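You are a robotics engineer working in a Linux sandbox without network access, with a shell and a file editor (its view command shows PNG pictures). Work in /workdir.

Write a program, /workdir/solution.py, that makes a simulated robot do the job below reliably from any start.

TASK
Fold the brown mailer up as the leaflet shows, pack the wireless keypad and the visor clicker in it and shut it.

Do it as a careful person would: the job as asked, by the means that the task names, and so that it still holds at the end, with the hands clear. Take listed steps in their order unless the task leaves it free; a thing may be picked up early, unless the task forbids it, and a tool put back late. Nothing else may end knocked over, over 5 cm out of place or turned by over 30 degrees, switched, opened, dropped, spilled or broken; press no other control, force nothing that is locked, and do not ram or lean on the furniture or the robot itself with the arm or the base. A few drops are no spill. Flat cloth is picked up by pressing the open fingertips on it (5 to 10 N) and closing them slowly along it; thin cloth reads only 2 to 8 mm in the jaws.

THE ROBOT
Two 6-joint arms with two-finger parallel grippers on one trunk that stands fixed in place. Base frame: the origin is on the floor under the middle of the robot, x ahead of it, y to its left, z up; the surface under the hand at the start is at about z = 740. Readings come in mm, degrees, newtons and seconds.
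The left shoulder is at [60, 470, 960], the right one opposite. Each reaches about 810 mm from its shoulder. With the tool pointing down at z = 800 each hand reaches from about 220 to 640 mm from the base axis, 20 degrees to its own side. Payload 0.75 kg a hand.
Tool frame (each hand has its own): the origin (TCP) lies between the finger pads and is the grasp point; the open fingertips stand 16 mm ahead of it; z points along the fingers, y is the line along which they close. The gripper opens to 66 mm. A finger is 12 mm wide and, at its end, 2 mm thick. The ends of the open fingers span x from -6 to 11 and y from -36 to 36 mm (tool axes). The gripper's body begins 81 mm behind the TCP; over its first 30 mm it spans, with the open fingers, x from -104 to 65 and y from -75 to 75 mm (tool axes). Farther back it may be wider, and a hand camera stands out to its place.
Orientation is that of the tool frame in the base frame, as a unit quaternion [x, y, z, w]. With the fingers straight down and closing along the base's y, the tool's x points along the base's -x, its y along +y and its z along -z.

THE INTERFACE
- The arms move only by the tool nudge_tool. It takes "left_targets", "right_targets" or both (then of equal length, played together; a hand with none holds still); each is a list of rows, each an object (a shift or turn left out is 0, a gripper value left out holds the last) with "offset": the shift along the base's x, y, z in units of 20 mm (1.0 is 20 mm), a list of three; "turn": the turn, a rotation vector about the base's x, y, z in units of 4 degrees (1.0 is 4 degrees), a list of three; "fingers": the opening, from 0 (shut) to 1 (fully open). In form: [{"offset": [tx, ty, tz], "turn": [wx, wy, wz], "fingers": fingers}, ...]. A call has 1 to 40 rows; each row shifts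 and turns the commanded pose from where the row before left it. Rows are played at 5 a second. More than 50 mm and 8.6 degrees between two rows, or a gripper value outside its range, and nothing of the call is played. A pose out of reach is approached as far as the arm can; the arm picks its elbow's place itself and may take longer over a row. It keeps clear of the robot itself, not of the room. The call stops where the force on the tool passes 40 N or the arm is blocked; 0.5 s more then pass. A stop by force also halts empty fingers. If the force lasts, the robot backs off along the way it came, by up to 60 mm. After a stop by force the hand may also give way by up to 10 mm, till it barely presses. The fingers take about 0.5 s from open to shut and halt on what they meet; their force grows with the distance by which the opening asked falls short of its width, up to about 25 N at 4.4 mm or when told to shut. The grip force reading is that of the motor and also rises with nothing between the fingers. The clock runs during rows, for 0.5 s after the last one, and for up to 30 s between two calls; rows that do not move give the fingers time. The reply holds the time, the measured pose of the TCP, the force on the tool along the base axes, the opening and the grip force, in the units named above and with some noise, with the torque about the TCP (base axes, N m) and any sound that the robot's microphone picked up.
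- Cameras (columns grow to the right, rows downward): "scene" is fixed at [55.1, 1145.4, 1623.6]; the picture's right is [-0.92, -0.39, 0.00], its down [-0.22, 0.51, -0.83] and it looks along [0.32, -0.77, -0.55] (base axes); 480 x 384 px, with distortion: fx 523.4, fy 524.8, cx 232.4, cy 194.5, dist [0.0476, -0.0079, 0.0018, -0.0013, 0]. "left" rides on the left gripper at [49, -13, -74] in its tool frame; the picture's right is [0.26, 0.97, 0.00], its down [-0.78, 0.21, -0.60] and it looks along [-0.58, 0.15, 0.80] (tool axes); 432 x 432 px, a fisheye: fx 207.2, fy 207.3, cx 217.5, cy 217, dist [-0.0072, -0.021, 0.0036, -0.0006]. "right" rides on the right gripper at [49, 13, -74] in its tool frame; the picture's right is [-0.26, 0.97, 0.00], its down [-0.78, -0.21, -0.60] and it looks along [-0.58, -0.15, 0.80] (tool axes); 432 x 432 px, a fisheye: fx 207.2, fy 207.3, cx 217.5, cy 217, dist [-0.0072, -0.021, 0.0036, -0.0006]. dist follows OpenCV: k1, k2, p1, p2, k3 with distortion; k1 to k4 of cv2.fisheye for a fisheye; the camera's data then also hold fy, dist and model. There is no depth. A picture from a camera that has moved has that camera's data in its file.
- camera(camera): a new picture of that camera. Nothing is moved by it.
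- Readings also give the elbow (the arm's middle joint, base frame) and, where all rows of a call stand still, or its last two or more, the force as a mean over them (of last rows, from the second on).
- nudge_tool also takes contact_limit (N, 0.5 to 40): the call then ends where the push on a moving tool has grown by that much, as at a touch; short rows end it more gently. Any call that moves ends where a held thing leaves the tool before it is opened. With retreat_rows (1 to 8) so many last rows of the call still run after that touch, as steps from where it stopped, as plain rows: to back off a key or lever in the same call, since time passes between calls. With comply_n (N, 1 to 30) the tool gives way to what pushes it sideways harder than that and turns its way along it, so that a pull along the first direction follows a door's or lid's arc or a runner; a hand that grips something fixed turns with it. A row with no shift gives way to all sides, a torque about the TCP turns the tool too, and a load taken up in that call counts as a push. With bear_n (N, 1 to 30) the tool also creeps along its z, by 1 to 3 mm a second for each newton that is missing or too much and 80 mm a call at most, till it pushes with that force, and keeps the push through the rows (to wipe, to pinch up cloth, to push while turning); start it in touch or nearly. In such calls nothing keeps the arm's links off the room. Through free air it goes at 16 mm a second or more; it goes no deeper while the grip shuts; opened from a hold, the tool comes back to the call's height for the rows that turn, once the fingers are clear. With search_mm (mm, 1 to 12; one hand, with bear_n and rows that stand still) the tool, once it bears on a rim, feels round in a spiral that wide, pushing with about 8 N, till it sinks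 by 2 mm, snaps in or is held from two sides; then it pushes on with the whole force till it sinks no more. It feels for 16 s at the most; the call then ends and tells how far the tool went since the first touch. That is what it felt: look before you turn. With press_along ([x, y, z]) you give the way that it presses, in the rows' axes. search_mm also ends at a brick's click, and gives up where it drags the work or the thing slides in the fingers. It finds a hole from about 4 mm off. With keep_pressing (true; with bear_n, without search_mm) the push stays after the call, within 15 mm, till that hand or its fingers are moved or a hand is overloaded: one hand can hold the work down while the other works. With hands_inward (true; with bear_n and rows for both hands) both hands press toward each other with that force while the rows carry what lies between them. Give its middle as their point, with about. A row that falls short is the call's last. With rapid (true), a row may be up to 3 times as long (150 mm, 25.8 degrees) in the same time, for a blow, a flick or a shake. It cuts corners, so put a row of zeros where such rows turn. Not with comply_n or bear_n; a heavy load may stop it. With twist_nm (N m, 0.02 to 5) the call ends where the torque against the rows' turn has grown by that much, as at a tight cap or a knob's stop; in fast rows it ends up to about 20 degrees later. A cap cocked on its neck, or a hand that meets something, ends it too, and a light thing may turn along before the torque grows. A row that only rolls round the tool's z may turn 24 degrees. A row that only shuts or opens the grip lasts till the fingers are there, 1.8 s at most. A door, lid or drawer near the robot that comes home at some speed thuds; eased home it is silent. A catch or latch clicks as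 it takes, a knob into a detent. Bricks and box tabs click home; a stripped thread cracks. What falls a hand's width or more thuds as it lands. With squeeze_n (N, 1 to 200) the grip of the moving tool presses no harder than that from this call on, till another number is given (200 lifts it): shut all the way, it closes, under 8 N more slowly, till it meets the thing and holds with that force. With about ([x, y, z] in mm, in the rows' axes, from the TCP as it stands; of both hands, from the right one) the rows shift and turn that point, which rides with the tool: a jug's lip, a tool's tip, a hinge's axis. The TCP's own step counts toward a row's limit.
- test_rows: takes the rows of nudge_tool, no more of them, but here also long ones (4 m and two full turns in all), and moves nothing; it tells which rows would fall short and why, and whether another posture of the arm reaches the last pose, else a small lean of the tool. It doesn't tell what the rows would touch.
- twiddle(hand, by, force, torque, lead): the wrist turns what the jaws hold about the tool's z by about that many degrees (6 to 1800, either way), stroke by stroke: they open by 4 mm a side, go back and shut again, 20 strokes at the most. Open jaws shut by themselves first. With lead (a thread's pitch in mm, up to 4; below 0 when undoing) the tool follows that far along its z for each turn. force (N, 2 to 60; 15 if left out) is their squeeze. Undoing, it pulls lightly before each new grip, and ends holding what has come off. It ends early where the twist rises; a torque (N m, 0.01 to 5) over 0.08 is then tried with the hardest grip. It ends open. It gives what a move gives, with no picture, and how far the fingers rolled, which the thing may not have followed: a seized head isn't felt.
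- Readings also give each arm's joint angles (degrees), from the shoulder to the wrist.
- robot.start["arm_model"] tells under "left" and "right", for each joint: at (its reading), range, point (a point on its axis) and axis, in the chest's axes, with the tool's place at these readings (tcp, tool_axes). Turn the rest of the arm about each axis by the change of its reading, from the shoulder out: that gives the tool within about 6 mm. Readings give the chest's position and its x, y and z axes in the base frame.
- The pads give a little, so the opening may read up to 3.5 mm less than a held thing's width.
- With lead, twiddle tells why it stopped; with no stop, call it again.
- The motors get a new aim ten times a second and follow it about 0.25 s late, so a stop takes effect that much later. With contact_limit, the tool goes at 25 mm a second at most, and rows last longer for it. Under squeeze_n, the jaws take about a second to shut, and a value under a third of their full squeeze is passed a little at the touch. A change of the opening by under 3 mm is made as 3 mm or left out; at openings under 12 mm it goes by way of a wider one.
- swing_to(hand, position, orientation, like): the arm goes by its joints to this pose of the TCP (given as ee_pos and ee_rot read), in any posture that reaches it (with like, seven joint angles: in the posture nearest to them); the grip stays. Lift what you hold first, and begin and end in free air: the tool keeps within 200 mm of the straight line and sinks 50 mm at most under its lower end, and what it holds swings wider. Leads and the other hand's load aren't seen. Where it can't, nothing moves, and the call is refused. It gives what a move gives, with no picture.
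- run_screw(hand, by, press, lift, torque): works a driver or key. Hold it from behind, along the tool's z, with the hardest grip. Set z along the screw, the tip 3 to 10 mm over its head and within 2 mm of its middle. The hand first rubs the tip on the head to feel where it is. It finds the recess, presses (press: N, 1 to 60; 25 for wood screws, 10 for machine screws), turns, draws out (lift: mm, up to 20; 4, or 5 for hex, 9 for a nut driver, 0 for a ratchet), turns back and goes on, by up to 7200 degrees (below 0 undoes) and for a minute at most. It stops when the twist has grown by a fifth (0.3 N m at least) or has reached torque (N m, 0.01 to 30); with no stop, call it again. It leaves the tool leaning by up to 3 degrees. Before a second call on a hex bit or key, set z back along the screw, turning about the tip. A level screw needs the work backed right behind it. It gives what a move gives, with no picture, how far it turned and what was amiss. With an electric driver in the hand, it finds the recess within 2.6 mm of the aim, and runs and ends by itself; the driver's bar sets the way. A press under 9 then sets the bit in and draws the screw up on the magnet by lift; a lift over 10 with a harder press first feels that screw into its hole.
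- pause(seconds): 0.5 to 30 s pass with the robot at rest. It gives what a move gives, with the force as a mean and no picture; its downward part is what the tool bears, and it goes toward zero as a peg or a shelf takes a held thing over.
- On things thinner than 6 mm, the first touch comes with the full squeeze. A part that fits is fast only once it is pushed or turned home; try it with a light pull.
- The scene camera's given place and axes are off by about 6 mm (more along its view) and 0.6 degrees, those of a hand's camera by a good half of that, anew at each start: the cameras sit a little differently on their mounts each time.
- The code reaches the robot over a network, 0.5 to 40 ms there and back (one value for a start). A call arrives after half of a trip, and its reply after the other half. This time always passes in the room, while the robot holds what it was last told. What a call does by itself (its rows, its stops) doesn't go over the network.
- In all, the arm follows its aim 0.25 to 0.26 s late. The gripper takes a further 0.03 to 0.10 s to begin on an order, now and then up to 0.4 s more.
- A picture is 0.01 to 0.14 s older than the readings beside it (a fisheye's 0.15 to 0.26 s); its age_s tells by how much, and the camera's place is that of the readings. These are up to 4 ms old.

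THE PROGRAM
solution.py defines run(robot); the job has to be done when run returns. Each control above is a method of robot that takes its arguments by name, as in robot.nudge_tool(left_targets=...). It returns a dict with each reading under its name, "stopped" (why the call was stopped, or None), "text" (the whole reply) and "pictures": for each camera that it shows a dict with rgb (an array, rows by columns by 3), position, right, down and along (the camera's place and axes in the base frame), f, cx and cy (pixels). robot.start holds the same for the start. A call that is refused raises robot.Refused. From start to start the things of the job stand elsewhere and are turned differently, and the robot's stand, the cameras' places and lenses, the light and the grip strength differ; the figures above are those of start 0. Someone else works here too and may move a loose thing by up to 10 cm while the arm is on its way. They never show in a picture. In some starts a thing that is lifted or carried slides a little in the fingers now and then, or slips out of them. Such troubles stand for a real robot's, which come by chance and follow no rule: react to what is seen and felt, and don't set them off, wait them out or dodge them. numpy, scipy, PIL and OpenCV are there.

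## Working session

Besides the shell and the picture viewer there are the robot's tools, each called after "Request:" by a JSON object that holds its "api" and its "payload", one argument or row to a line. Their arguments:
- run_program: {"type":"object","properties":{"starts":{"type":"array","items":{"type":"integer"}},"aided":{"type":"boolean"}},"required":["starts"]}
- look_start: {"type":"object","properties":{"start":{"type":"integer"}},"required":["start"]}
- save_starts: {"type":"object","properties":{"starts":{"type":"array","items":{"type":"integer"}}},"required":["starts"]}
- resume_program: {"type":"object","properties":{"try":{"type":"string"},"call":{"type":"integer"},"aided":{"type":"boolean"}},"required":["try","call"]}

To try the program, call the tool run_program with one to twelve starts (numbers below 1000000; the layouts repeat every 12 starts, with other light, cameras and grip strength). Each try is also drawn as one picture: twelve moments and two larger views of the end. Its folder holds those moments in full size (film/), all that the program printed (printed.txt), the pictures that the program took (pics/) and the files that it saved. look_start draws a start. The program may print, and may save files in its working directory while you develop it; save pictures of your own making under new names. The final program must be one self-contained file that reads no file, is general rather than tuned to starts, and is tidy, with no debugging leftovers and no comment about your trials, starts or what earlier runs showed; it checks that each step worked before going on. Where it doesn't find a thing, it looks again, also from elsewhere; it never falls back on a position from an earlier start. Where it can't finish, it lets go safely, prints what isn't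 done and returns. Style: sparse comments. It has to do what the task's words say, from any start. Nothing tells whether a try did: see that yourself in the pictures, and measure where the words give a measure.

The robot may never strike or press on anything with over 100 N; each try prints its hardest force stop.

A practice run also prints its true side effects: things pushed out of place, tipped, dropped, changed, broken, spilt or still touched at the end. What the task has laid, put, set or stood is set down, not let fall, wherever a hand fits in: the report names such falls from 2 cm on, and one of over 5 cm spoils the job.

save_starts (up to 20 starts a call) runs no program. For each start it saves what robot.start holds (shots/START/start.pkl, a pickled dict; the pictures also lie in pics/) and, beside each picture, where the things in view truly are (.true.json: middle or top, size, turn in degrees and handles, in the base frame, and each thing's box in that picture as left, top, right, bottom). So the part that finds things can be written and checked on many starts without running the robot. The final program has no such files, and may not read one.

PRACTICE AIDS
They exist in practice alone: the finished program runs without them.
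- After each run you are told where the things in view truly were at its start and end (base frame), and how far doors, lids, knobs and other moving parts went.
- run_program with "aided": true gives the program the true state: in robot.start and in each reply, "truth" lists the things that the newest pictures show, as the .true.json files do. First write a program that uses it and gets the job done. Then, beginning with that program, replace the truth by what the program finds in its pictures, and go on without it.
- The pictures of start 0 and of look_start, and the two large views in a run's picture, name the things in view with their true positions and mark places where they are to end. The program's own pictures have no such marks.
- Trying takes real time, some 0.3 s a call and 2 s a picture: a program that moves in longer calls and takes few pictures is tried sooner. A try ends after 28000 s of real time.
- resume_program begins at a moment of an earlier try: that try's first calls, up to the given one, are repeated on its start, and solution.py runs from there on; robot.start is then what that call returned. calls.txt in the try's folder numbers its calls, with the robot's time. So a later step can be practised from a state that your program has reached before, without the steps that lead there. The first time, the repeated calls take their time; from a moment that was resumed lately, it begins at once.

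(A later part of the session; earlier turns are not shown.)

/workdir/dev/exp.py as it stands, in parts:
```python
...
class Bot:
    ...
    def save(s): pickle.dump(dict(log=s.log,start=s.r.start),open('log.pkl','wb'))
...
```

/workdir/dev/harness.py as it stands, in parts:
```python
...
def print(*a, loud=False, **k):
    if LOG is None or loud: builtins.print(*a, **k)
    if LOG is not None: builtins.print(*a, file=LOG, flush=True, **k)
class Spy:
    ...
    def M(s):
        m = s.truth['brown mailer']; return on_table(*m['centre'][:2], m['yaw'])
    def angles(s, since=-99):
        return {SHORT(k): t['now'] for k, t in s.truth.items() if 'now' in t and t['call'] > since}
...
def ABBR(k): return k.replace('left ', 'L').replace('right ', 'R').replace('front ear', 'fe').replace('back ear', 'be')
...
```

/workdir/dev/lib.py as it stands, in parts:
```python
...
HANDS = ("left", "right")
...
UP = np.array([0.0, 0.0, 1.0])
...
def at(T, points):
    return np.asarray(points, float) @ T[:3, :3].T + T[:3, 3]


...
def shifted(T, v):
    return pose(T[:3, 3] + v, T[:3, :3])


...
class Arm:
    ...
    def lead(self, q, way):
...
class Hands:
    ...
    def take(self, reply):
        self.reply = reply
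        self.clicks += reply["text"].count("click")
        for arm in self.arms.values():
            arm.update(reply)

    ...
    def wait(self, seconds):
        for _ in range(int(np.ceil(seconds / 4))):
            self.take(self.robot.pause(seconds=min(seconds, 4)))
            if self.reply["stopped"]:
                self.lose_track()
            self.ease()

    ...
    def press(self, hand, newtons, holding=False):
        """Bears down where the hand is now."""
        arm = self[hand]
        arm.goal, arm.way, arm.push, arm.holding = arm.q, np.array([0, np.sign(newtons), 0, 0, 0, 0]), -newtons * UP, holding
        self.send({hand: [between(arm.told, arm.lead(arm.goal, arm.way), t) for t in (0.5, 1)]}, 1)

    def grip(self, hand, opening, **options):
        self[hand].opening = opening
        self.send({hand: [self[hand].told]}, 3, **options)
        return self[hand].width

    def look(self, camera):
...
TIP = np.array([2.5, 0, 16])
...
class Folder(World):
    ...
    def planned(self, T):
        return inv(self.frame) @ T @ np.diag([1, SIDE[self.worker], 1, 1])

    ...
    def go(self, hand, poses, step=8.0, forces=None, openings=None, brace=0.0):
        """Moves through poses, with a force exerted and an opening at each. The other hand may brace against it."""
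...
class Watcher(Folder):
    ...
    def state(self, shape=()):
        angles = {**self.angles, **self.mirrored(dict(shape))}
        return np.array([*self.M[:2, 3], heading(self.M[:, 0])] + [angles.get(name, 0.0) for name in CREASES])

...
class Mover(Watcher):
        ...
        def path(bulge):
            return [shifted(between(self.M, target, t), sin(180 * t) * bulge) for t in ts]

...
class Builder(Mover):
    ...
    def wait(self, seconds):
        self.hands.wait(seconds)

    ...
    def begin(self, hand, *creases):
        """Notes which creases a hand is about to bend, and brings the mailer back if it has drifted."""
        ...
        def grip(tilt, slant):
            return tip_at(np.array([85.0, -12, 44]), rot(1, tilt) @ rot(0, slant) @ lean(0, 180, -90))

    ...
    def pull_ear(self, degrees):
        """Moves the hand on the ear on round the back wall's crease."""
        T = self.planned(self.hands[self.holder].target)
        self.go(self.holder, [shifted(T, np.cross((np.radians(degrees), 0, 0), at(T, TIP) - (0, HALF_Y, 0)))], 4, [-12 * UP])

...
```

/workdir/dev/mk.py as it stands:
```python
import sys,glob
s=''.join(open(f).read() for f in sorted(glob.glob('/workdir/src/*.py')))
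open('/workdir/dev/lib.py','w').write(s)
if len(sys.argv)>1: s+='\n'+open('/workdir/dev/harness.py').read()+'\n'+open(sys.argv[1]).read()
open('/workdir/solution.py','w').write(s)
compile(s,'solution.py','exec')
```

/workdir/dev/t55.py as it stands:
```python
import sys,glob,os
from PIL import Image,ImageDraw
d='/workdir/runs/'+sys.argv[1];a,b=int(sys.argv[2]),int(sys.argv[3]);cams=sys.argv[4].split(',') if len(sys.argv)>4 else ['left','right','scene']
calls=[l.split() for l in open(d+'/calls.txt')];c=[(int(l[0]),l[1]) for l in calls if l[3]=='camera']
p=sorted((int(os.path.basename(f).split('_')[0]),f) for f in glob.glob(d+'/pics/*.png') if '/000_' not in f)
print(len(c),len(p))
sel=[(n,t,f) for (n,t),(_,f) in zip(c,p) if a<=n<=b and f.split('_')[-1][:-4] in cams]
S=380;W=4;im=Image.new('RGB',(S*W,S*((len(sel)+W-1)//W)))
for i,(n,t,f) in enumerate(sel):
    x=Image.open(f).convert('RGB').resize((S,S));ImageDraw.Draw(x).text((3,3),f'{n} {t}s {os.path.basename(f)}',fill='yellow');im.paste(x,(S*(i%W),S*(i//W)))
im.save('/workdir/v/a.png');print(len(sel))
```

```bash
cd /workdir; cut -c1-420 runs/096_start147/log.txt; cut -c1-200 runs/096_start147/forces.txt; python3 dev/t55.py 096_start147 0 2000 left,right; head -3 runs/096_start147/calls.txt
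```

```text
/workdir/runs/096_start147
time: 1050.3
left_ee_pos: [383.5, 93.0, 802.3]
left_ee_rot: [0.542, 0.677, -0.322, 0.38]
left_ft_force: [2.9, -2.0, 9.0]
left_mean force: [2.98, -1.64, 8.86]
left_moment: [0.18, -0.09, -0.04]
left_grip_width: 0.0
left_finger_force: 23.1
left_joint angles: [35.6, 35.2, 0.0, 118.0, 119.2, 42.8, -151.3]
left_elbow: [239.9, 340.9, 1171.0]
right_ee_pos: [358.6, -70.9, 765.5]
right_ee_rot: [0.994, -0.02, 0.101, 0.031]
right_ft_force: [6.9, 9.4, 7.5]
right_mean force: [7.06, 8.55, 8.03]
right_moment: [0.13, -0.09, -0.12]
right_grip_width: 8.6
right_finger_force: 29.8
right_joint angles: [57.9, 42.5, 0.0, 84.4, -15.2, 51.1, -110.5]
right_elbow: [191.1, -261.0, 1141.0]
chest position: [-0.2, -0.1, 960.1]
chest axes: [[1.0, 0.0, 0.0001], [0.0, 1.0, 0.0], [-0.0001, 0.0, 1.0]]
stops so far: 1, the hardest at 40 N
{'right wing': -0.9, 'right back ear': 89.6, 'back': 91.4, 'right outer': 90.0, 'right top': 69.6, 'right inner': 110.5, 'left wing': 0.2, 'left back ear': 77.1, 'right front ear': 89.6, 'front': 86.2, 'left front ear': 81.4, 'left outer': 0.5, 'left inner': -0.0, 'left top': -0.0} {'name': 'brown mailer', 'centre': [376.0, 14.0, 741.0], 'size': [176.0, 113.0, 3.0], 'yaw': -92.0, 'tilt': 0, 'foot_top_z': [740.0, 743.
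r tip [86.4 -8.  10.8] aim [86.4 -8.  10.8] F [-8.9  6.7  8. ] w 8.6 l tip [-75.5   7.1  46.3] aim [-75.5   7.1  46.3] F [1.5 3.1 8.9] w 0.0
[674] opened: box=376,14,-92 back=91 front=86 Lbe=77 Lfe=81 Rbe=90 Rfe=90 Rinner=95 Rwing=-1 Router=89 Rtop=69 | r tip [86.2 -7.9 11. ] aim [86.4 -8.  10.8] F [-1.6  0.8  0.7] w 41.8
[678] lifted: TILT 3 box=375,12,-92 back=92 Lbe=76 Louter=2 Rinner=75 Router=87 Rtop=68 | r tip [ 89.8 -11.7  79.9] aim [86.4 -8.  80.8] F [ 1.6 -0.1 -4.9] w 41.6
[687] run: TILT 3 Louter=3 Rbe=89 Rinner=68 Rtop=63 | saw Router=84 Rtop=80 Rinner=107 0.59 OFF Rtop=80/63 Rinner=107/68 FIT [-3.5  0.5] 0.3
[693] recover: box=375,12,-91 back=76 Lbe=74 Louter=1 Rbe=84 Rfe=87 Rinner=61 | saw Router=50 Rtop=62 Rinner=53 back=76 0.70  
[702] recover: Router=51 Rtop=53 | saw Router=50 Rtop=59 Rinner=53 back=76 0.79  
MARK recovered call 702 t 1098 cpu 11
[717] hold_upright: box=375,12,-92 back=88 Lbe=70 Rbe=85 | saw back=88 Lbe=70 0.64  
[731] u5: box=379,34,-91 back=80 Lbe=69 Louter=0 Rbe=112 Rinner=100 Router=75 Rtop=12 | r tip [55.6 -5.7 54.8] aim [72.2 -8.  25. ] F [-0.6 -3.3 21. ] w 59.0
[735] close: box=380,20,-91 back=81 Rbe=111 Router=74 | r tip [70.4 -4.5 54.4] aim [85.5 -8.  26.2] F [-12.7   3.5  15.1] w 59.0
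[741] side_wall: box=377,11,-94 back=74 Rbe=84 Rinner=66 Router=78 Rtop=37 | saw Router=50 Rtop=18 Rinner=86 0.72 OFF Rinner=86/66 
671 1052 nudge r [383.4  93.  802.3] F [ 1.7 -0.6  9.7] 10 w 0.0 | [358.5 -70.9 765.6] F [ 2.8  4.3 -1. ] 5 w 8.6 <module>>run>press>send>play
672 1054 nudge r [383.2  93.1 802.2] F [ 2.7 -0.3  9.1] 9 w 0.0 | [358.7 -70.8 765.8] F [1.1 1.2 0.7] 2 w 41.8 <module>>run>grip>send>play
675 1056 nudge r [382.4  93.7 801.3] F [ 1.9 -0.4  7.9] 8 w 0.0 | [354.6 -73.8 834.6] F [-0.2 -1.6 -4.9] 5 w 41.6 run>go>run>send>play
679 1065 nudge r [382.2  93.9 801.1] F [1.3 0.3 8.8] 9 w 0.0 | [ 325.9 -222.2  966. ] F [6.8 3.5 0.6] 8 w 41.6 look_from>travel>run>send>play
680 1066 swing  [382.2  93.9 801.1] F [ 0.4 -1.   9.4] 9 w 0.0 | [ 330.6 -220.3  969.4] F [-5.6 -2.6 -2.1] 7 w 41.6 see>park>look_from>travel>swing
681 1068 nudge r [382.1  93.9 801. ] F [ 1.1 -0.1  8.2] 8 w 0.0 | [ 330.7 -220.5  969.2] F [2.  0.2 0.7] 2 w 65.6 park>look_from>grip>send>play
682 1071 nudge r [382.   93.9 800.9] F [0.9 0.3 8.6] 9 w 0.0 | [284.3 -68.  983.3] F [-3.1 -7.2 -2.5] 8 w 65.6 look_from>travel>run>send>play
684 1074 nudge r [381.9  93.9 800.9] F [1.1 0.2 9.2] 9 w 0.0 | [ 332.2 -219.   966.3] F [ 7.2  4.1 -0.4] 8 w 65.6 look_from>travel>run>send>play
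688 1078 nudge l [380.4  92.8 801.3] F [-0.7  0.4  0.2] 1 w 0.0 | [ 331.8 -219.5  966.1] F [ 5.1  2.5 -1.1] 6 w 65.6 recover>back_off>press>send>play
689 1080 nudge l [380.5  92.7 801.5] F [-1.2  0.  -0.2] 1 w 0.0 | [ 331.7 -219.6  965.9] F [ 4.2  1.8 -0.4] 5 w 65.6 recover>back_off>grip>send>play
690 1082 nudge l [380.1  92.6 850.5] F [ 5.5 -2.8 -5.5] 8 w 0.0 | [ 331.6 -219.7  966. ] F [ 4.1  2.2 -0.6] 5 w 65.6 move>follow>run>send>play
694 1090 nudge l [339.5 247.4 961.5] F [ 6.7 -3.5 -2. ] 8 w 0.0 | [ 331.5 -220.   966.7] F [ 3.6  1.5 -1. ] 4 w 65.6 look_from>travel>run>send>play
695 1090 swing  [339.3 247.8 961.6] F [-5.3  1.3 -1.3] 6 w 0.0 | [ 331.5 -220.   966.8] F [ 2.7  0.7 -1.2] 3 w 65.6 recover>park>look_from>travel>swing
696 1092 nudge l [340.5 247.9 963. ] F [-1.9  0.3  0.4] 2 w 65.8 | [ 331.5 -220.   966.9] F [ 3.2  1.3 -0.6] 4 w 65.6 park>look_from>grip>send>play
697 1095 nudge r [340.8 247.8 963.2] F [-1.7  1.4  0.2] 2 w 65.8 | [282.1 -70.4 983.6] F [-3.1 -7.8 -2.7] 9 w 65.6 look_from>travel>run>send>play
699 1098 nudge r [341.  247.7 963.2] F [-1.   1.6 -0.4] 2 w 65.8 | [ 332.3 -220.4  966.5] F [6.7 3.6 0.3] 8 w 65.6 look_from>travel>run>send>play
703 1103 nudge l [341.  248.2 963.2] F [-3.   1.4 -0.4] 3 w 0.0 | [ 331.9 -221.   966.5] F [ 5.   2.2 -1.7] 6 w 65.6 hold_upright>reach>grip>send>play
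704 1108 nudge l [408.9 101.2 843.4] F [-3.2  1.7  3.8] 5 w 0.0 | [ 331.7 -221.3  966.6] F [ 4.6  1.3 -1.3] 5 w 65.6 reach>travel>run>send>play
705 1109 nudge l [408.4  91.4 819.5] F [-5.1  4.   3.8] 8 w 0.0 | [ 331.7 -221.3  966.7] F [ 4.   1.6 -0.9] 4 w 65.6 move>follow>run>send>play
706 1110 nudge l [407.4  90.9 821.2] F [ 1.6 -2.1 -0.9] 3 w 0.0 | [ 331.7 -221.4  966.8] F [ 3.8  2.2 -1.5] 5 w 65.6 hold_upright>reach>settle>send>play
707 1111 nudge l [408.3  92.  820.1] F [ 2.5 -0.9 -1.4] 3 w 0.0 | [ 331.6 -221.4  966.8] F [ 3.3  1.3 -0.9] 4 w 65.6 hold_upright>reach>settle>send>play
708 1112 nudge l [407.4  92.2 819.5] F [ 4.9 -3.3 -4.8] 8 w 0.0 | [ 331.6 -221.4  966.9] F [ 3.3  0.9 -1.1] 4 w 65.6 hold_upright>reach>settle>send>play
709 1113 nudge l [408.   92.3 820.1] F [-0.9 -0.2  0.6] 1 w 0.0 | [ 331.6 -221.5  967. ] F [ 3.4  2.  -1.1] 4 w 65.6 hold_upright>reach>settle>send>play
710 1114 nudge l [407.9  92.5 818.1] F [-2.3  1.4  3.2] 4 w 0.0 | [ 331.6 -221.5  967. ] F [ 2.6  2.4 -1. ] 4 w 65.6 touch>follow>run>send>play
711 1114 nudge l [408.3  92.4 816.6] F [-1.4  1.8  3. ] 4 w 0.0 | [ 331.5 -221.4  967. ] F [ 3.1  0.8 -1.3] 3 w 65.6 touch>follow>run>send>play
712 1115 nudge l [408.5  92.1 816.7] F [-2.2  1.8  6.2] 7 w 0.0 | [ 331.5 -221.4  967. ] F [ 3.1  0.9 -1.3] 3 w 65.6 touch>follow>run>send>play
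713 1116 nudge l [408.1  92.  816.7] F [-3.3  2.2  6.2] 7 w 0.0 | [ 331.5 -221.4  967.1] F [ 3.9  1.8 -0.2] 4 w 65.6 touch>follow>run>send>play
714 1118 nudge l [397.4  94.9 811.2] F [ 2.3 -1.7  2.3] 4 w 0.0 | [ 331.5 -221.5  967.3] F [ 2.   1.8 -1. ] 3 w 65.6 hold_upright>go>run>send>play
718 1120 nudge l [389.5  95.3 806.6] F [ 1.6 -0.9  2.2] 3 w 0.0 | [ 331.5 -221.5  967.5] F [ 2.6  1.8 -1.6] 4 w 65.6 pull_ear>go>run>send>play
719 1129 nudge r [387.8  95.7 805.4] F [ 1.  -1.4  2.3] 3 w 0.0 | [ 349.6 -112.3  840.5] F [-4.  -5.8  2.2] 7 w 65.6 reach>travel>run>send>play
720 1130 nudge r [387.6  95.7 805.3] F [1.4 0.3 1.3] 2 w 0.0 | [356.6 -99.1 811.5] F [-5.2 -5.2  5. ] 9 w 65.8 move>follow>run>send>play
721 1131 nudge r [387.5  95.7 805.1] F [ 1.5 -0.4  0.9] 2 w 0.0 | [358.2 -98.3 811.7] F [2.8 4.2 0.7] 5 w 65.8 roll_side>reach>settle>send>play
722 1132 nudge r [387.4  95.8 805. ] F [ 0.1 -0.9  0.5] 1 w 0.0 | [358.2 -98.7 811.4] F [2.4 4.9 1.3] 6 w 66.0 roll_side>reach>settle>send>play
723 1133 nudge r [387.3  95.8 804.9] F [0.2 0.6 1.1] 1 w 0.0 | [357.9 -99.8 811.9] F [4.3 5.8 2.4] 8 w 66.0 roll_side>reach>settle>send>play
724 1134 nudge r [386.9  96.  804.7] F [0.8 0.  0.3] 1 w 0.0 | [ 357.3 -100.7  811.9] F [ 0.8 -0.9  5.6] 6 w 66.0 roll_side>reach>settle>send>play
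725 1135 nudge r [386.8  96.  804.6] F [ 0.4 -0.4  1.5] 2 w 0.0 | [357.4 -99.8 811.9] F [0.5 0.8 5.5] 6 w 65.8 roll_side>reach>settle>send>play
726 1136 nudge r [386.7  96.  804.6] F [-0.4  0.5  0.2] 1 w 0.0 | [ 357.5 -100.   811.8] F [ 1.  -0.3  2. ] 2 w 66.0 roll_side>reach>settle>send>play
727 1141 nudge r [386.5  95.9 804.1] F [-0.8 -0.5  1.2] 2 w 0.0 | [360.8 -41.8 809.6] F [-4.1 -0.1 19.2] 20 w 59.0 roll_side>go>run>send>play
728 1146 pause  [386.3  95.9 803.9] F [ 0.4 -0.2  1. ] 1 w 0.0 | [360.8 -42.1 809.4] F [-2.7  0.5 19.7] 20 w 59.0 run>side_wall>roll_side>wait>wait
729 1150 pause  [386.1  95.9 803.7] F [0.2 0.1 0.3] 0 w 0.0 | [360.9 -42.3 809.4] F [-3.7  0.2 22. ] 22 w 59.0 run>side_wall>roll_side>wait>wait
732 1152 nudge r [386.1  95.9 803.6] F [-0.2 -0.4  0.2] 0 w 0.0 | [361.6 -57.  809.1] F [ 2.8 12.5 15.3] 20 w 59.0 roll_side>go>run>send>play
733 1154 nudge r [386.2  96.  803.5] F [-0.4  0.3  1.2] 1 w 0.0 | [361.6 -57.3 809. ] F [ 3.9 11.4 14.6] 19 w 59.0 side_wall>seat_side>grip>send>play
736 1155 nudge r [386.2  96.  803.5] F [0.2 0.6 1.1] 1 w 0.0 | [362.6 -62.7 805.6] F [2.8 5.6 9.8] 12 w 66.0 side_wall>seat_side>grip>send>play
737 1159 nudge r [386.1  96.  803.3] F [ 0.5 -0.3  1.1] 1 w 0.0 | [358.6 -59.9 876.1] F [ 1.1 -0.4 -4.5] 5 w 66.0 seat_side>go>run>send>play
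738 1167 nudge r [386.   96.  803.1] F [-0.6 -0.6  0.5] 1 w 0.0 | [ 329.9 -222.4  965.8] F [6.4 2.7 0. ] 7 w 66.0 look_from>travel>run>send>play
150 29
19
1 1.0 s swing_to
2 1.9 s swing_to
3 7.4 s nudge_tool
```

```bash
cd /workdir; ls runs/096_start147/pics | grep png | head -12; python3 - <<'E'
from PIL import Image
import glob,os
p=sorted((int(os.path.basename(f).split('_')[0]),f) for f in glob.glob('/workdir/runs/096_start147/pics/*.png'))
p=[f for _,f in p if 'scene' not in f][:6]
print(p)
im=Image.new('RGB',(1800,1200))
for i,f in enumerate(p): im.paste(Image.open(f).convert('RGB').resize((600,600),Image.LANCZOS),(600*(i%3),600*(i//3)))
im.save('/workdir/v/a.png')
E
grep -h "close:\|S10\|S15\|S200\|u5:" runs/090_*/log.txt runs/089_*/log.txt | grep "| r tip" | cut -c1-150 | head -90
```

```text
722_left.png
723_right.png
724_scene.png
727_right.png
728_scene.png
730_left.png
731_right.png
732_scene.png
737_right.png
739_left.png
740_right.png
741_scene.png
['/workdir/runs/096_start147/pics/722_left.png', '/workdir/runs/096_start147/pics/723_right.png', '/workdir/runs/096_start147/pics/727_right.png', '/workdir/runs/096_start147/pics/730_left.png', '/workdir/runs/096_start147/pics/731_right.png', '/workdir/runs/096_start147/pics/737_right.png']
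[665] u5: box=400,-30,-90 back=86 Lbe=78 Rbe=90 Rfe=90 Rinner=47 Router=90 Rtop=98 | r tip [70.7 -7.6 27.5] aim [72.2 -8.  25. ] F [ 2.6 -2.1  3.3] w 
[671] close: box=400,-34,-89 back=88 Lbe=71 Rinner=100 Rtop=80 | r tip [85.5 -6.9 25.6] aim [85.5 -8.  26.2] F [-6.3  4.7  1. ] w 8.7
[517] u5: box=380,-38,-91 back=91 Lbe=75 Rbe=90 Rfe=90 Rinner=46 Router=90 Rtop=99 | r tip [69.6 -8.7 27.8] aim [72.2 -8.  25. ] F [ 2.9 -2.   3. ] w 
[523] close: box=379,-43,-90 back=88 front=88 Lbe=66 Rinner=100 Rtop=81 | r tip [87.6 -9.  28.9] aim [85.5 -8.  26.2] F [ 1.  -1.1  0. ] w 8.8
[711] u5: box=404,-29,-91 back=87 Lbe=76 Rbe=90 Rfe=90 Rinner=47 Router=90 Rtop=99 | r tip [69.4 -5.2 28.7] aim [72.2 -8.  25. ] F [ 2.8 -2.3  2.8] w 
[717] close: box=402,-34,-91 back=86 front=87 Lbe=72 Lfe=85 Rinner=109 Rtop=71 | r tip [86.8 -7.4 26.6] aim [85.5 -8.  26.2] F [-0.   0.5 -0.3] w 8.6
[722] S10: back=87 Rinner=100 Rtop=81 | r tip [86.8 -7.5 16.6] aim [86.8 -7.4 18.7] F [-2.9  1.7 13.6] w 9.4
[742] u5: box=407,-30,-93 back=88 Lbe=81 Rbe=90 Rfe=90 Rinner=44 Router=90 Rtop=99 | r tip [68.7 -6.9 27.2] aim [72.2 -8.  25. ] F [ 4.3 -3.5  2.8] w 
[746] close: box=405,-33,-93 back=86 front=86 Lbe=72 Lfe=83 Louter=1 Rinner=112 Rtop=68 | r tip [84.9 -8.3 26.1] aim [85.5 -8.  26.2] F [-5.7  3.4  0.
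[751] S10: box=405,-33,-92 back=87 front=88 Louter=0 Rinner=100 Rtop=80 | r tip [85.1 -8.4 16.9] aim [84.9 -8.3 18.5] F [-1.7  1.  10.8] w 9.4
[781] u5: box=395,-11,-93 back=87 Lbe=78 Lfe=84 Rbe=89 Rfe=89 Rinner=46 Router=89 Rtop=98 | r tip [67.9 -6.8 29. ] aim [72.2 -8.  25. ] F [ 2.6 -2.   
[787] close: box=394,-16,-93 back=85 Lbe=70 Rbe=90 Rfe=90 Rinner=111 Router=90 Rtop=69 | r tip [85.1 -7.5 26.7] aim [85.5 -8.  26.2] F [-7.4  4.2  0.4
[792] S10: Rinner=100 Rtop=80 | r tip [85.2 -6.8 15.5] aim [85.1 -7.5 18.8] F [-2.4  2.2 12.2] w 9.4
[528] u5: box=393,-20,-94 back=89 Lbe=78 Rbe=89 Rfe=89 Rinner=48 Router=89 Rtop=98 | r tip [68.1 -5.9 29.5] aim [72.2 -8.  25. ] F [ 2.8 -1.8  2.9] w 
[532] close: box=392,-26,-94 front=86 Lbe=70 Rbe=90 Rfe=90 Rinner=111 Router=90 Rtop=69 | r tip [84.9 -7.9 29. ] aim [85.5 -8.  26.2] F [-6.5  3.5  0.
[537] S10: back=87 front=87 Lbe=69 Rinner=100 Rtop=80 | r tip [84.2 -7.2 23.4] aim [84.9 -7.9 20.2] F [-1.3 -0.2 15.4] w 9.4
[616] u5: box=378,13,-92 back=91 Lbe=77 Lfe=84 Rbe=90 Rfe=90 Rinner=46 Router=90 Rtop=98 | r tip [70.8 -7.8 28. ] aim [72.2 -8.  25. ] F [ 4.5 -2.5  3
[622] close: box=378,15,-91 Lbe=76 Louter=1 Rinner=111 Rtop=69 | r tip [82.  -7.5 29. ] aim [85.5 -8.  26.2] F [-5.9  2.2 -0.1] w 8.6
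[627] S10: front=88 Louter=0 Rinner=100 Rtop=80 | r tip [82.3 -7.6 13.6] aim [82.  -7.5 20.2] F [-2.4  1.4 10.8] w 9.4
[690] u5: box=398,-33,-92 back=91 Lbe=78 Rbe=90 Rfe=89 Rinner=46 Router=89 Rtop=98 | r tip [68.8 -6.9 27.7] aim [72.2 -8.  25. ] F [ 3.5 -2.8  2.6] w 
[694] close: box=399,-34,-91 back=87 front=86 Lbe=73 Louter=1 Rfe=90 Rinner=112 Router=90 Rtop=68 | r tip [82.1 -6.  29.6] aim [85.5 -8.  26.2] F [-4.
[699] S10: box=398,-34,-91 front=87 Lbe=72 Louter=0 Rinner=100 Rtop=80 | r tip [82.2 -5.3 20.5] aim [82.1 -6.  20.6] F [ 5.1 -3.1 11.9] w 9.2
[587] u5: box=390,-25,-92 back=86 front=86 Lbe=79 Rbe=90 Rfe=90 Rinner=45 Router=90 Rtop=98 | r tip [67.1 -6.5 28.7] aim [72.2 -8.  25. ] F [ 1.5 -0.8
[591] close: box=390,-30,-91 Lbe=74 Lfe=83 Louter=1 Rinner=111 Rtop=69 | r tip [83.1 -5.7 29.3] aim [85.5 -8.  26.2] F [-1.9  1.5  0.1] w 9.0
[596] S10: box=389,-29,-91 front=87 Lbe=73 Louter=0 Rinner=100 Rtop=80 | r tip [82.7 -5.1 19.6] aim [83.1 -5.7 20.4] F [ 3.1 -1.3 14.9] w 9.0
[539] u5: box=386,-25,-93 back=90 front=86 Lbe=78 Rbe=90 Rfe=90 Rinner=48 Router=90 Rtop=98 | r tip [70.3 -7.2 28.2] aim [72.2 -8.  25. ] F [ 2.9 -1.5
[545] close: box=387,-27,-93 back=88 front=88 Lbe=75 Rinner=100 Rtop=81 | r tip [84.3 -5.  30.2] aim [85.5 -8.  26.2] F [-4.2  2.6  1.6] w 9.0
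[526] u5: box=386,-25,-95 back=88 Lbe=77 Rbe=89 Rfe=89 Rinner=54 Router=88 Rtop=91 | r tip [67.5 -7.7 27.6] aim [72.2 -8.  25. ] F [ 0.9 -0.5  2.7] w 
[532] close: box=386,-30,-94 front=87 Lbe=73 Lfe=86 Louter=1 Rbe=90 Rfe=90 Rinner=110 Router=90 Rtop=70 | r tip [84.  -7.2 29.2] aim [85.5 -8.  26.2] 
[537] S10: front=88 Louter=0 Rinner=100 Rtop=80 | r tip [84.7 -7.  17.7] aim [84.  -7.2 20.3] F [-0.7 -0.  13.1] w 9.3
[613] u5: box=402,-28,-92 back=87 Lbe=77 Rbe=89 Rfe=89 Rinner=50 Router=89 Rtop=96 | r tip [67.5 -6.9 26.6] aim [72.2 -8.  25. ] F [ 3.8 -2.2  3.1] w 
[617] close: box=401,-35,-92 back=84 Lbe=68 Louter=1 Rbe=90 Rfe=90 Rinner=112 Router=90 Rtop=68 | r tip [86.1 -8.4 27.3] aim [85.5 -8.  26.2] F [-5.4 
[622] S10: box=400,-35,-92 back=87 Lbe=67 Rinner=100 Rtop=80 | r tip [86.1 -9.1 17.6] aim [86.1 -8.4 19.2] F [-1.1  0.6 13.3] w 9.4
[511] u5: box=379,-41,-92 back=91 front=86 Lbe=78 Rbe=90 Rfe=90 Rinner=48 Router=90 Rtop=99 | r tip [70.9 -8.  28. ] aim [72.2 -8.  25. ] F [ 2.8 -2. 
[517] close: box=380,-44,-91 front=88 Lbe=75 Rinner=100 Rtop=81 | r tip [84.4 -7.5 28.8] aim [85.5 -8.  26.2] F [-4.3  2.3  0.2] w 8.7
[567] u5: box=387,-25,-91 front=86 Lbe=77 Rbe=90 Rfe=90 Rinner=45 Router=90 Rtop=98 | r tip [70.6 -8.5 27.6] aim [72.2 -8.  25. ] F [ 2.3 -1.8  2.8] w
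[573] close: box=387,-28,-91 Lbe=70 Rinner=111 Rtop=69 | r tip [85.9 -8.9 28.9] aim [85.5 -8.  26.2] F [ 2.6 -2.1  0.8] w 8.6
[578] S10: box=387,-27,-91 back=87 front=87 Rinner=99 Rtop=81 | r tip [85.  -7.9 18. ] aim [85.9 -8.9 20.1] F [-1.3  2.8 12.9] w 9.4
[632] u5: box=408,-25,-93 back=91 front=88 Lbe=75 Louter=0 Rbe=90 Rfe=90 Rinner=48 Router=90 Rtop=98 | r tip [70.  -8.  26.3] aim [72.2 -8.  25. ] F [
[636] close: box=409,-27,-92 back=86 front=87 Lbe=70 Louter=1 Rinner=111 Rtop=69 | r tip [85.  -6.7 26.1] aim [85.5 -8.  26.2] F [-6.1  3.4  0.1] w 8.
[641] S10: back=87 Louter=0 Rinner=100 Rtop=80 | r tip [84.5 -6.7 19.1] aim [85.  -6.7 18.5] F [ 2.7 -1.8 14.2] w 9.2
[527] u5: box=385,-25,-94 back=91 Lbe=75 Rbe=90 Rfe=90 Rinner=45 Router=90 Rtop=99 | r tip [69.1 -8.4 27. ] aim [72.2 -8.  25. ] F [ 0.6 -0.5  2.9] w 
[531] close: box=386,-27,-93 front=87 Lbe=71 Rinner=110 Rtop=70 | r tip [84.8 -6.9 27.6] aim [85.5 -8.  26.2] F [-6.   2.7 -0.1] w 8.8
[536] S10: back=89 Rinner=100 Rtop=80 | r tip [85.  -6.  21.8] aim [84.8 -6.9 19.4] F [ 0.7  0.1 15.7] w 9.2
[503] u5: box=395,-28,-92 back=90 Lbe=75 Rbe=89 Rfe=89 Rinner=49 Router=89 Rtop=98 | r tip [69.5 -5.  26.9] aim [72.2 -8.  25. ] F [ 2.8 -1.6  3.4] w 
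[507] close: box=394,-29,-92 front=86 Lbe=71 Rbe=90 Rfe=90 Rinner=108 Router=90 Rtop=73 | r tip [83.3 -5.8 26.6] aim [85.5 -8.  26.2] F [-8.8  4.4  0.
[512] S10: back=89 front=87 Lbe=70 Rinner=100 Rtop=80 | r tip [83.2 -4.3 17.3] aim [83.3 -5.8 18.7] F [ 7.1 -4.6 12.7] w 9.3
[521] u5: box=394,-23,-91 back=91 Lbe=77 Rbe=90 Rfe=90 Rinner=48 Router=90 Rtop=99 | r tip [69.1 -6.5 27.6] aim [72.2 -8.  25. ] F [ 2.3 -1.5  2.6] w 
[525] close: box=394,-26,-91 front=87 Lbe=74 Lfe=84 Rinner=110 Rtop=71 | r tip [83.4 -5.3 28.5] aim [85.5 -8.  26.2] F [-6.2  3.6  0. ] w 8.9
[530] S10: back=90 Rinner=100 Rtop=80 | r tip [82.7 -3.9 19.1] aim [83.4 -5.3 19.9] F [ 6.3 -3.8 12.2] w 9.2
[528] u5: box=395,-8,-94 back=88 front=86 Lbe=78 Lfe=84 Rbe=89 Rinner=52 Router=89 Rtop=96 | r tip [68.7 -6.  28.6] aim [72.2 -8.  25. ] F [ 3.6 -2.4 
[532] close: box=393,-16,-93 Lbe=70 Louter=1 Rbe=90 Rfe=90 Rinner=110 Router=90 Rtop=70 | r tip [84.9 -7.1 28.1] aim [85.5 -8.  26.2] F [-7.1  4.4  0.
[537] S10: box=393,-15,-94 front=87 Lbe=69 Louter=0 Rinner=100 Rtop=80 | r tip [84.3 -6.8 20.1] aim [84.9 -7.1 19.7] F [-0.7  0.9 13.3] w 9.2
[550] u5: back=90 Lbe=78 Rbe=90 Rfe=90 Rinner=44 Router=90 Rtop=99 | r tip [69.4 -5.4 28.9] aim [72.2 -8.  25. ] F [ 3.2 -1.9  3. ] w 38.4
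[556] close: box=390,-28,-92 front=87 Lbe=71 Rinner=109 Rtop=72 | r tip [86.3 -7.5 27.7] aim [85.5 -8.  26.2] F [-4.9  3.2  1.1] w 8.7
[561] S10: box=389,-28,-92 back=88 front=88 Rinner=99 Rtop=81 | r tip [85.6 -7.7 17.2] aim [86.3 -7.5 19.4] F [-4.2  3.1 14. ] w 9.2
[679] u5: box=387,-26,-94 back=91 Lbe=80 Rbe=90 Rfe=90 Rinner=46 Router=90 Rtop=99 | r tip [68.3 -8.9 28. ] aim [72.2 -8.  25. ] F [ 3.2 -1.8  2.8] w 
[685] close: box=388,-31,-93 back=88 Lbe=73 Lfe=84 Rinner=100 Rtop=80 | r tip [85.6 -6.6 28.4] aim [85.5 -8.  26.2] F [-1.4  0.3  0.6] w 8.7
[563] u5: box=407,-29,-94 back=83 Lbe=79 Rbe=89 Rfe=89 Rinner=60 Router=88 Rtop=87 | r tip [68.9 -5.1 28.1] aim [72.2 -8.  25. ] F [ 2.  -1.1  2.9] w 
[569] close: box=403,-35,-93 back=82 Lbe=76 Lfe=84 Rbe=90 Rfe=90 Rinner=112 Router=90 Rtop=68 | r tip [87.5 -7.6 24.5] aim [85.5 -8.  26.2] F [-7.1  4
[574] S10: back=83 Rinner=103 Rtop=77 | r tip [86.7 -7.2 15.8] aim [87.5 -7.6 17.5] F [-1.4  0.3 14.2] w 9.4
[582] S15: box=403,-34,-93 Rinner=101 Rtop=79 | r tip [86.1 -7.1 15.5] aim [87.5 -7.6 12.3] F [ 6.  -5.  25.1] w 9.1
[588] S200: box=403,-34,-94 Rtop=80 | r tip [85.7 -7.  15.3] aim [87.5 -7.6 12.3] F [ 1.8 -2.4 28.9] w 8.8
[518] u5: box=381,-32,-93 back=90 Lbe=74 Lwing=2 Rbe=90 Rfe=90 Rinner=45 Router=90 Rtop=99 | r tip [68.8 -6.7 28.2] aim [72.2 -8.  25. ] F [ 2.8 -1.7 
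[524] close: box=380,-35,-92 back=89 front=88 Lbe=71 Rinner=104 Rtop=76 | r tip [83.9 -6.6 27.8] aim [85.5 -8.  26.2] F [-6.   3.9  0. ] w 8.9
[529] S10: Rinner=99 Rtop=81 | r tip [84.5 -6.6 17.7] aim [83.9 -6.6 19.5] F [ 0.4 -0.3 13.2] w 9.2
[677] u5: box=404,-26,-92 back=89 Lbe=76 Rbe=89 Rfe=89 Rinner=76 Router=87 Rtop=71 | r tip [68.5 -7.9 27.7] aim [72.2 -8.  25. ] F [ 2.6 -1.9  2.6] w 
[683] close: box=403,-36,-92 Lbe=64 Rbe=90 Rfe=90 Rinner=111 Router=90 Rtop=69 | r tip [89.9 -9.  22.3] aim [85.5 -8.  26.2] F [-5.5  3.7 -1.5] w 8.6
[688] S10: box=403,-37,-92 Lbe=66 Rinner=108 Rtop=72 | r tip [90.4 -9.6 13.3] aim [89.9 -9.  16.2] F [-3.6  3.  13.7] w 9.4
[696] S15: box=402,-36,-92 back=83 Rinner=109 Rtop=71 | r tip [89.4 -9.4  9.7] aim [89.9 -9.  11.6] F [ 7.6 -4.7 20.4] w 9.4
[702] S200:  | r tip [89.  -9.5  9.8] aim [89.9 -9.  11.6] F [-7.1  7.4  8.6] w 8.6
[766] u5: box=410,-27,-92 back=81 Lbe=66 Louter=0 Rbe=89 Rfe=89 Rinner=105 Router=88 Rtop=43 | r tip [67.8 -6.8 28.3] aim [72.2 -8.  25. ] F [ 1.2 -0.
[770] close: box=409,-37,-93 Rbe=90 Rfe=90 Rinner=121 Router=90 Rtop=58 | r tip [87.8 -9.6 22. ] aim [85.5 -8.  26.2] F [-8.   4.2 -0.2] w 8.6
[775] S10: box=409,-38,-94 Rinner=119 Rtop=61 | r tip [88.3 -8.9 15.8] aim [87.8 -9.6 16. ] F [ 2.6 -1.2 14. ] w 9.4
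[783] S15: box=409,-37,-94 Rinner=118 | r tip [87.7 -8.5 12.6] aim [87.8 -9.6 11.5] F [ 6.2 -2.7 19.2] w 9.0
[789] S200: back=82 | r tip [87.7 -8.4 12.6] aim [87.8 -9.6 11.5] F [ 6.6 -1.7 20.8] w 8.6
[848] u5: box=415,-21,-92 back=74 front=84 Lbe=69 Rbe=80 Rfe=82 Rinner=64 Router=53 Rtop=25 | r tip [71.4 -8.7 25.1] aim [72.2 -8.  25. ] F [ 3.7 -2.6
[852] close: box=415,-38,-93 front=80 Lfe=74 Rfe=83 Rinner=45 Router=64 Rtop=22 | r tip [83.  -9.3 26.9] aim [85.5 -8.  26.2] F [-9.1  4.  -0.6] w 27.
[908] u5: TILT 4 box=425,20,-96 back=73 front=85 Lbe=66 Lfe=71 Rfe=60 Rinner=80 Router=12 Rtop=33 | r tip [70.7 -6.2 26.2] aim [72.2 -8.  25. ] F [ 4.
[912] close: box=412,26,-93 back=72 front=82 Rfe=69 Rinner=49 Router=16 Rtop=37 | r tip [87.5 -9.  22.3] aim [85.5 -8.  26.2] F [-6.8  3.9 -0.5] w 3.2
[917] S10: box=410,26,-93 Rinner=61 Router=1 Rtop=40 | r tip [ 91.  -11.7   6.4] aim [87.5 -9.  16.2] F [-1.9  1.5  3.4] w 4.0
[925] S15: box=409,30,-92 Rinner=64 Rtop=33 | r tip [ 88.  -10.9   6.9] aim [87.5 -9.  11.6] F [ 1.   0.7 -0.1] w 2.9
[931] S200: box=408,29,-92 | r tip [ 89.5 -12.    7. ] aim [87.5 -9.  11.6] F [-1.   0.8  0.7] w 2.5
```

View /workdir/v/a.png

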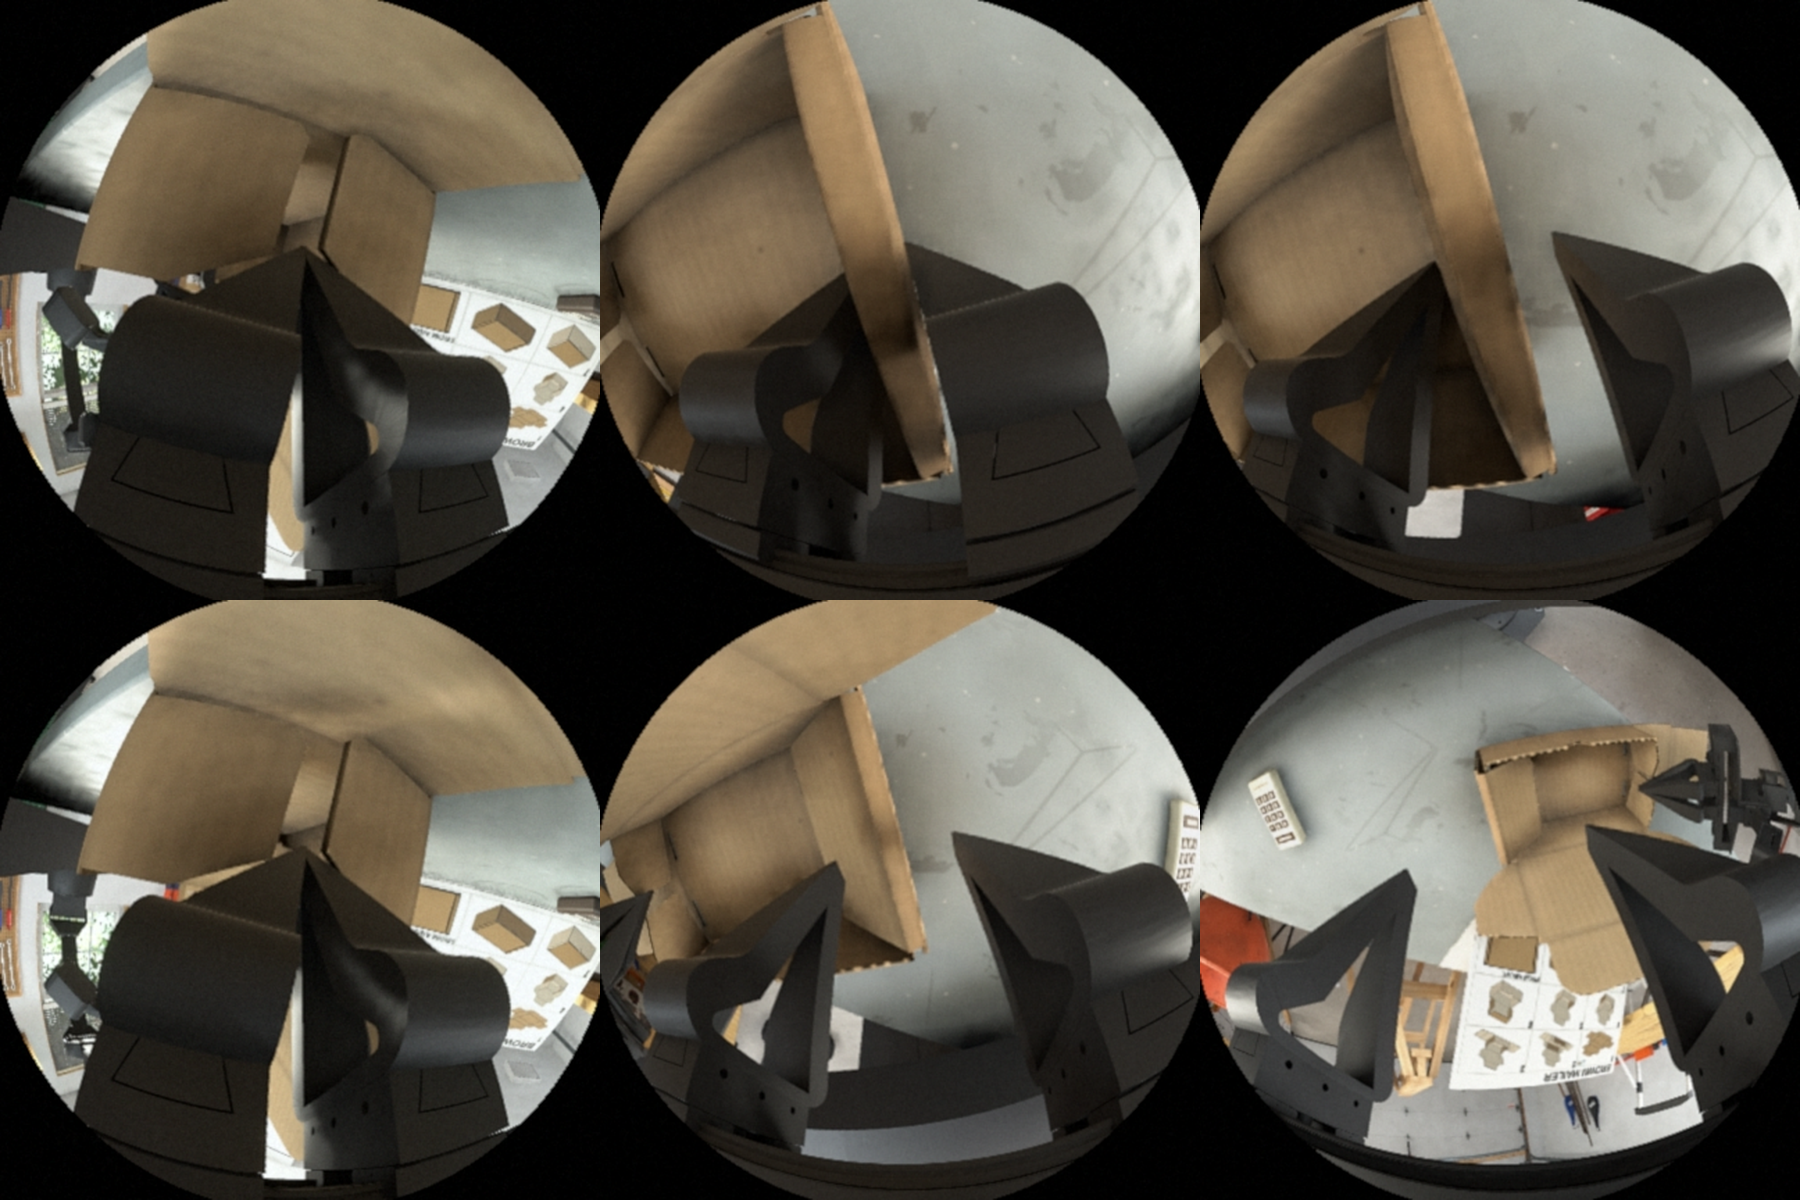

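```bash
cd /workdir; cat > dev/e22.py <<'E'
def setup(robot):
    R,H,W=begin(robot,'/workdir/runs/095_start147/m/541.pkl')
    H.take(robot.start); R.n = 667
    for h in HANDS:
        a = H[h]; a.goal = a.q; a.way = np.zeros(6); a.told = a.lead(a.goal, a.way); a.lost = True
    R.shown = {}
    V = [H.look(c) for c in ('right',)]
    W.M = W.G @ R.M()
    H.press('right', 0)
    return R,H,W
def fine(W, tag):
    H=W.hands; H.look('right'); A=H.robot.angles()
    print(tag, {ABBR(k):A[k] for k in ('back','front','right outer','right top','right inner')}, state(W,'right'), 'L', H['left'].force, 'clicks', H.clicks, loud=True)
def milk(W, T, squeeze, top=27, low=13, side=-2):
    H, hand = W.hands, 'right'
    H.grip(hand, 15.0, squeeze_n=200)
    W.go(hand, [shifted(T, (top - at(T, TIP)[2]) * UP)], 4)
    H.grip(hand, 0.0, squeeze_n=squeeze)
    fine(W, ' gripped')
    W.go(hand, [shifted(T, (low - at(T, TIP)[2]) * UP)], 3, [(side, 0, -min(squeeze, 17))])
    W.wait(1)
    fine(W, f'stroke {squeeze}')
    H.press(hand, 0)
    return H.clicks
E
cat dev/e22.py > dev/e23.py; cat >> dev/e23.py <<'E'
def run(robot):
    R,H,W=setup(robot); c=H.clicks
    T = W.planned(H['right'].T)
    fine(W,'start')
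    for sq, ear in ((10,0),(6,0),(16,0),(10,-6),(6,0),(16,0),(10,-5)):
        if ear: H.grip('right', 15.0, squeeze_n=200); W.pull_ear(ear); print('ear', ear, loud=True)
        if milk(W, T, sq) > c: break
E
python3 dev/mk.py dev/e23.py
```

```text
(no output)
```

Request:
{"api": "resume_program", "payload": {
  "try": "094_start147",
  "call": 667,
  "aided": true
}}

```text
start 147: the program ran to its end; ended at 1091 s after 37 calls; force stops 0; side effects: wj mailer right side is still touched; wj mailer right inner is still touched; wj mailer left back ear is still touched; picture: runs/097_start147/film.png
truly, at the start (base frame, mm): brown mailer middle [339.0, -68.0, 741.0], turned -140.0 degrees; wireless keypad middle [284.0, -339.0, 749.0], turned 80.0 degrees; brown mailer inside top [341.0, -71.0, 743.0], turned -140.0 degrees; visor clicker middle [663.0, 125.0, 748.0], turned -143.0 degrees; brown mailer right lid wing middle [374.0, -265.0, 741.0], turned to 0.0 degrees (shut 90.0, open 0.0); brown mailer right back ear middle [310.0, -205.0, 741.0], turned to 0.0 degrees (shut 90.0, open 0.0); brown mailer back wall middle [395.0, -135.0, 741.0], turned to -0.0 degrees (shut 90.0, open 0.0); brown mailer lid middle [450.0, -200.0, 741.0], turned to -0.0 degrees (shut 90.0, open 0.0); brown mailer right outer wall middle [248.0, -145.0, 741.0], turned to -0.0 degrees (shut 90.0, open 0.0); brown mailer right wall top middle [222.0, -167.0, 741.0], turned to 0.0 degrees (shut 90.0, open 0.0); brown mailer tuck flap middle [502.0, -263.0, 741.0], turned to -0.0 degrees (shut 90.0, open 0.0); brown mailer right inner wall middle [196.0, -188.0, 741.0], turned to 0.0 degrees (shut 90.0, open 0.0); brown mailer left lid wing middle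 [526.0, -137.0, 741.0], turned to 0.0 degrees (shut 90.0, open 0.0); brown mailer left back ear middle [478.0, -63.0, 741.0], turned to 0.0 degrees (shut 90.0, open 0.0); brown mailer right front ear middle [200.0, -73.0, 741.0], turned to -0.0 degrees (shut 90.0, open 0.0); brown mailer front wall middle [283.0, -2.0, 741.0], turned to 0.0 degrees (shut 90.0, open 0.0)
truly, at the end (base frame, mm): brown mailer middle [376.0, 14.0, 741.0], turned -92.0 degrees; wireless keypad middle [284.0, -339.0, 749.0], turned 80.0 degrees; brown mailer inside top [380.0, 14.0, 743.0], turned -92.0 degrees; visor clicker middle [663.0, 125.0, 748.0], turned -143.0 degrees; brown mailer right outer wall middle [373.0, -74.0, 772.0], turned to 90.3 degrees (shut 90.0, open 0.0); brown mailer right inner wall middle [373.0, -68.0, 774.0], turned to 100.7 degrees (shut 90.0, open 0.0); brown mailer right wall top middle [373.0, -71.0, 803.0], turned to 79.6 degrees (shut 90.0, open 0.0); brown mailer left back ear middle [412.0, 106.0, 770.0], turned to 68.4 degrees (shut 90.0, open 0.0); brown mailer left front ear middle [346.0, 103.0, 772.0], turned to 81.4 degrees (shut 90.0, open 0.0); brown mailer left outer wall middle [380.0, 133.0, 742.0], turned to 0.3 degrees (shut 90.0, open 0.0); brown mailer left lid wing middle [434.0, 111.0, 858.0], turned to 0.2 degrees (shut 90.0, open 0.0); brown mailer left wall top middle [382.0, 166.0, 742.0], turned to 0.1 degrees (shut 90.0, open 0.0); brown mailer front wall middle [318.0, 16.0, 772.0], turned to 87.4 degrees (shut 90.0, open 0.0); brown mailer back wall middle [432.0, 12.0, 772.0], turned to 91.1 degrees (shut 90.0, open 0.0); brown mailer left inner wall middle [383.0, 200.0, 742.0], turned to 0.0 degrees (shut 90.0, open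 0.0); brown mailer right lid wing middle [427.0, -88.0, 858.0], turned to -0.8 degrees (shut 90.0, open 0.0)
truly, parts that move: brown mailer right lid wing turns from 90 (shut) to 0 (open) degrees: 0 at the start, -0.9 to 0 on the way, -0.8 at the end; brown mailer right back ear turns from 90 (shut) to 0 (open) degrees: 0 at the start, 0 to 0 on the way, 0 at the end; brown mailer back wall turns from 90 (shut) to 0 (open) degrees: -0 at the start, -0 to 91.4 on the way, 91.1 at the end; brown mailer lid turns from 90 (shut) to 0 (open) degrees: -0 at the start, -0 to -0 on the way, -0 at the end; brown mailer right outer wall turns from 90 (shut) to 0 (open) degrees: -0 at the start, -0 to 90.3 on the way, 90.3 at the end; brown mailer right wall top turns from 90 (shut) to 0 (open) degrees: 0 at the start, 0 to 79.6 on the way, 79.6 at the end; brown mailer tuck flap turns from 90 (shut) to 0 (open) degrees: -0 at the start, -0 to -0 on the way, -0 at the end; brown mailer right inner wall turns from 90 (shut) to 0 (open) degrees: 0 at the start, 0 to 110.9 on the way, 100.7 at the end
start {'back': 91.4, 'front': 86.2, 'Router': 90.0, 'Rtop': 69.5, 'Rinner': 110.6} r tip [86.3 -8.1 10.9] aim [86.4 -8.  10.8] F [-3.   2.  -0.5] w 8.6 L [ 2.  -0.9  8.8] clicks 2
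 gripped {'back': 91.4, 'front': 86.2, 'Router': 90.0, 'Rtop': 69.2, 'Rinner': 110.8} r tip [ 88.  -10.7  28.3] aim [86.3 -8.1 27. ] F [-8.9  4.8 -0.7] w 8.8 L [ 1.6 -0.4  7.7] clicks 2
stroke 10 {'back': 91.4, 'front': 86.2, 'Router': 90.0, 'Rtop': 69.8, 'Rinner': 110.2} r tip [ 89.3 -10.2  13.1] aim [86.3 -8.1 13. ] F [-0.4  1.3 14.2] w 9.2 L [ 1.3 -0.7  8.5] clicks 2
 gripped {'back': 91.4, 'front': 86.2, 'Router': 89.9, 'Rtop': 69.4, 'Rinner': 108.8} r tip [ 89.4 -10.1  27.9] aim [86.3 -8.1 27. ] F [-1.6  0.8 -1. ] w 10.6 L [0.9 0.1 6.3] clicks 2
stroke 6 {'back': 91.4, 'front': 86.2, 'Router': 89.9, 'Rtop': 69.4, 'Rinner': 109.0} r tip [90.7 -8.4 11.3] aim [86.3 -8.1 13. ] F [0.4 1.2 8.5] w 11.0 L [ 0.4 -0.1  8.4] clicks 2
 gripped {'back': 91.4, 'front': 86.2, 'Router': 90.0, 'Rtop': 69.1, 'Rinner': 110.9} r tip [ 89.4 -10.9  28.1] aim [86.3 -8.1 27. ] F [ 0.1  0.8 -0.9] w 8.8 L [-0.1  0.5  6.8] clicks 2
stroke 16 {'back': 91.4, 'front': 86.2, 'Router': 90.0, 'Rtop': 70.1, 'Rinner': 110.0} r tip [89.7 -9.3 12.3] aim [86.3 -8.1 13. ] F [-0.3  2.4 18.6] w 9.0 L [-0.3  0.3  8.2] clicks 2
ear -6
 gripped {'back': 90.8, 'front': 86.2, 'Router': 90.1, 'Rtop': 69.3, 'Rinner': 110.7} r tip [ 88.6 -10.1  27.7] aim [86.3 -8.1 27. ] F [-1.7  1.2 -4. ] w 8.8 L [-1.5  0.5 -1.6] clicks 2
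stroke 10 {'back': 91.1, 'front': 87.2, 'Router': 90.3, 'Rtop': 79.6, 'Rinner': 100.7} r tip [86.6 -9.5 14.3] aim [86.3 -8.1 13. ] F [-3.8  2.9 13.7] w 9.2 L [-0.9  0.1 -1.9] clicks 4
```

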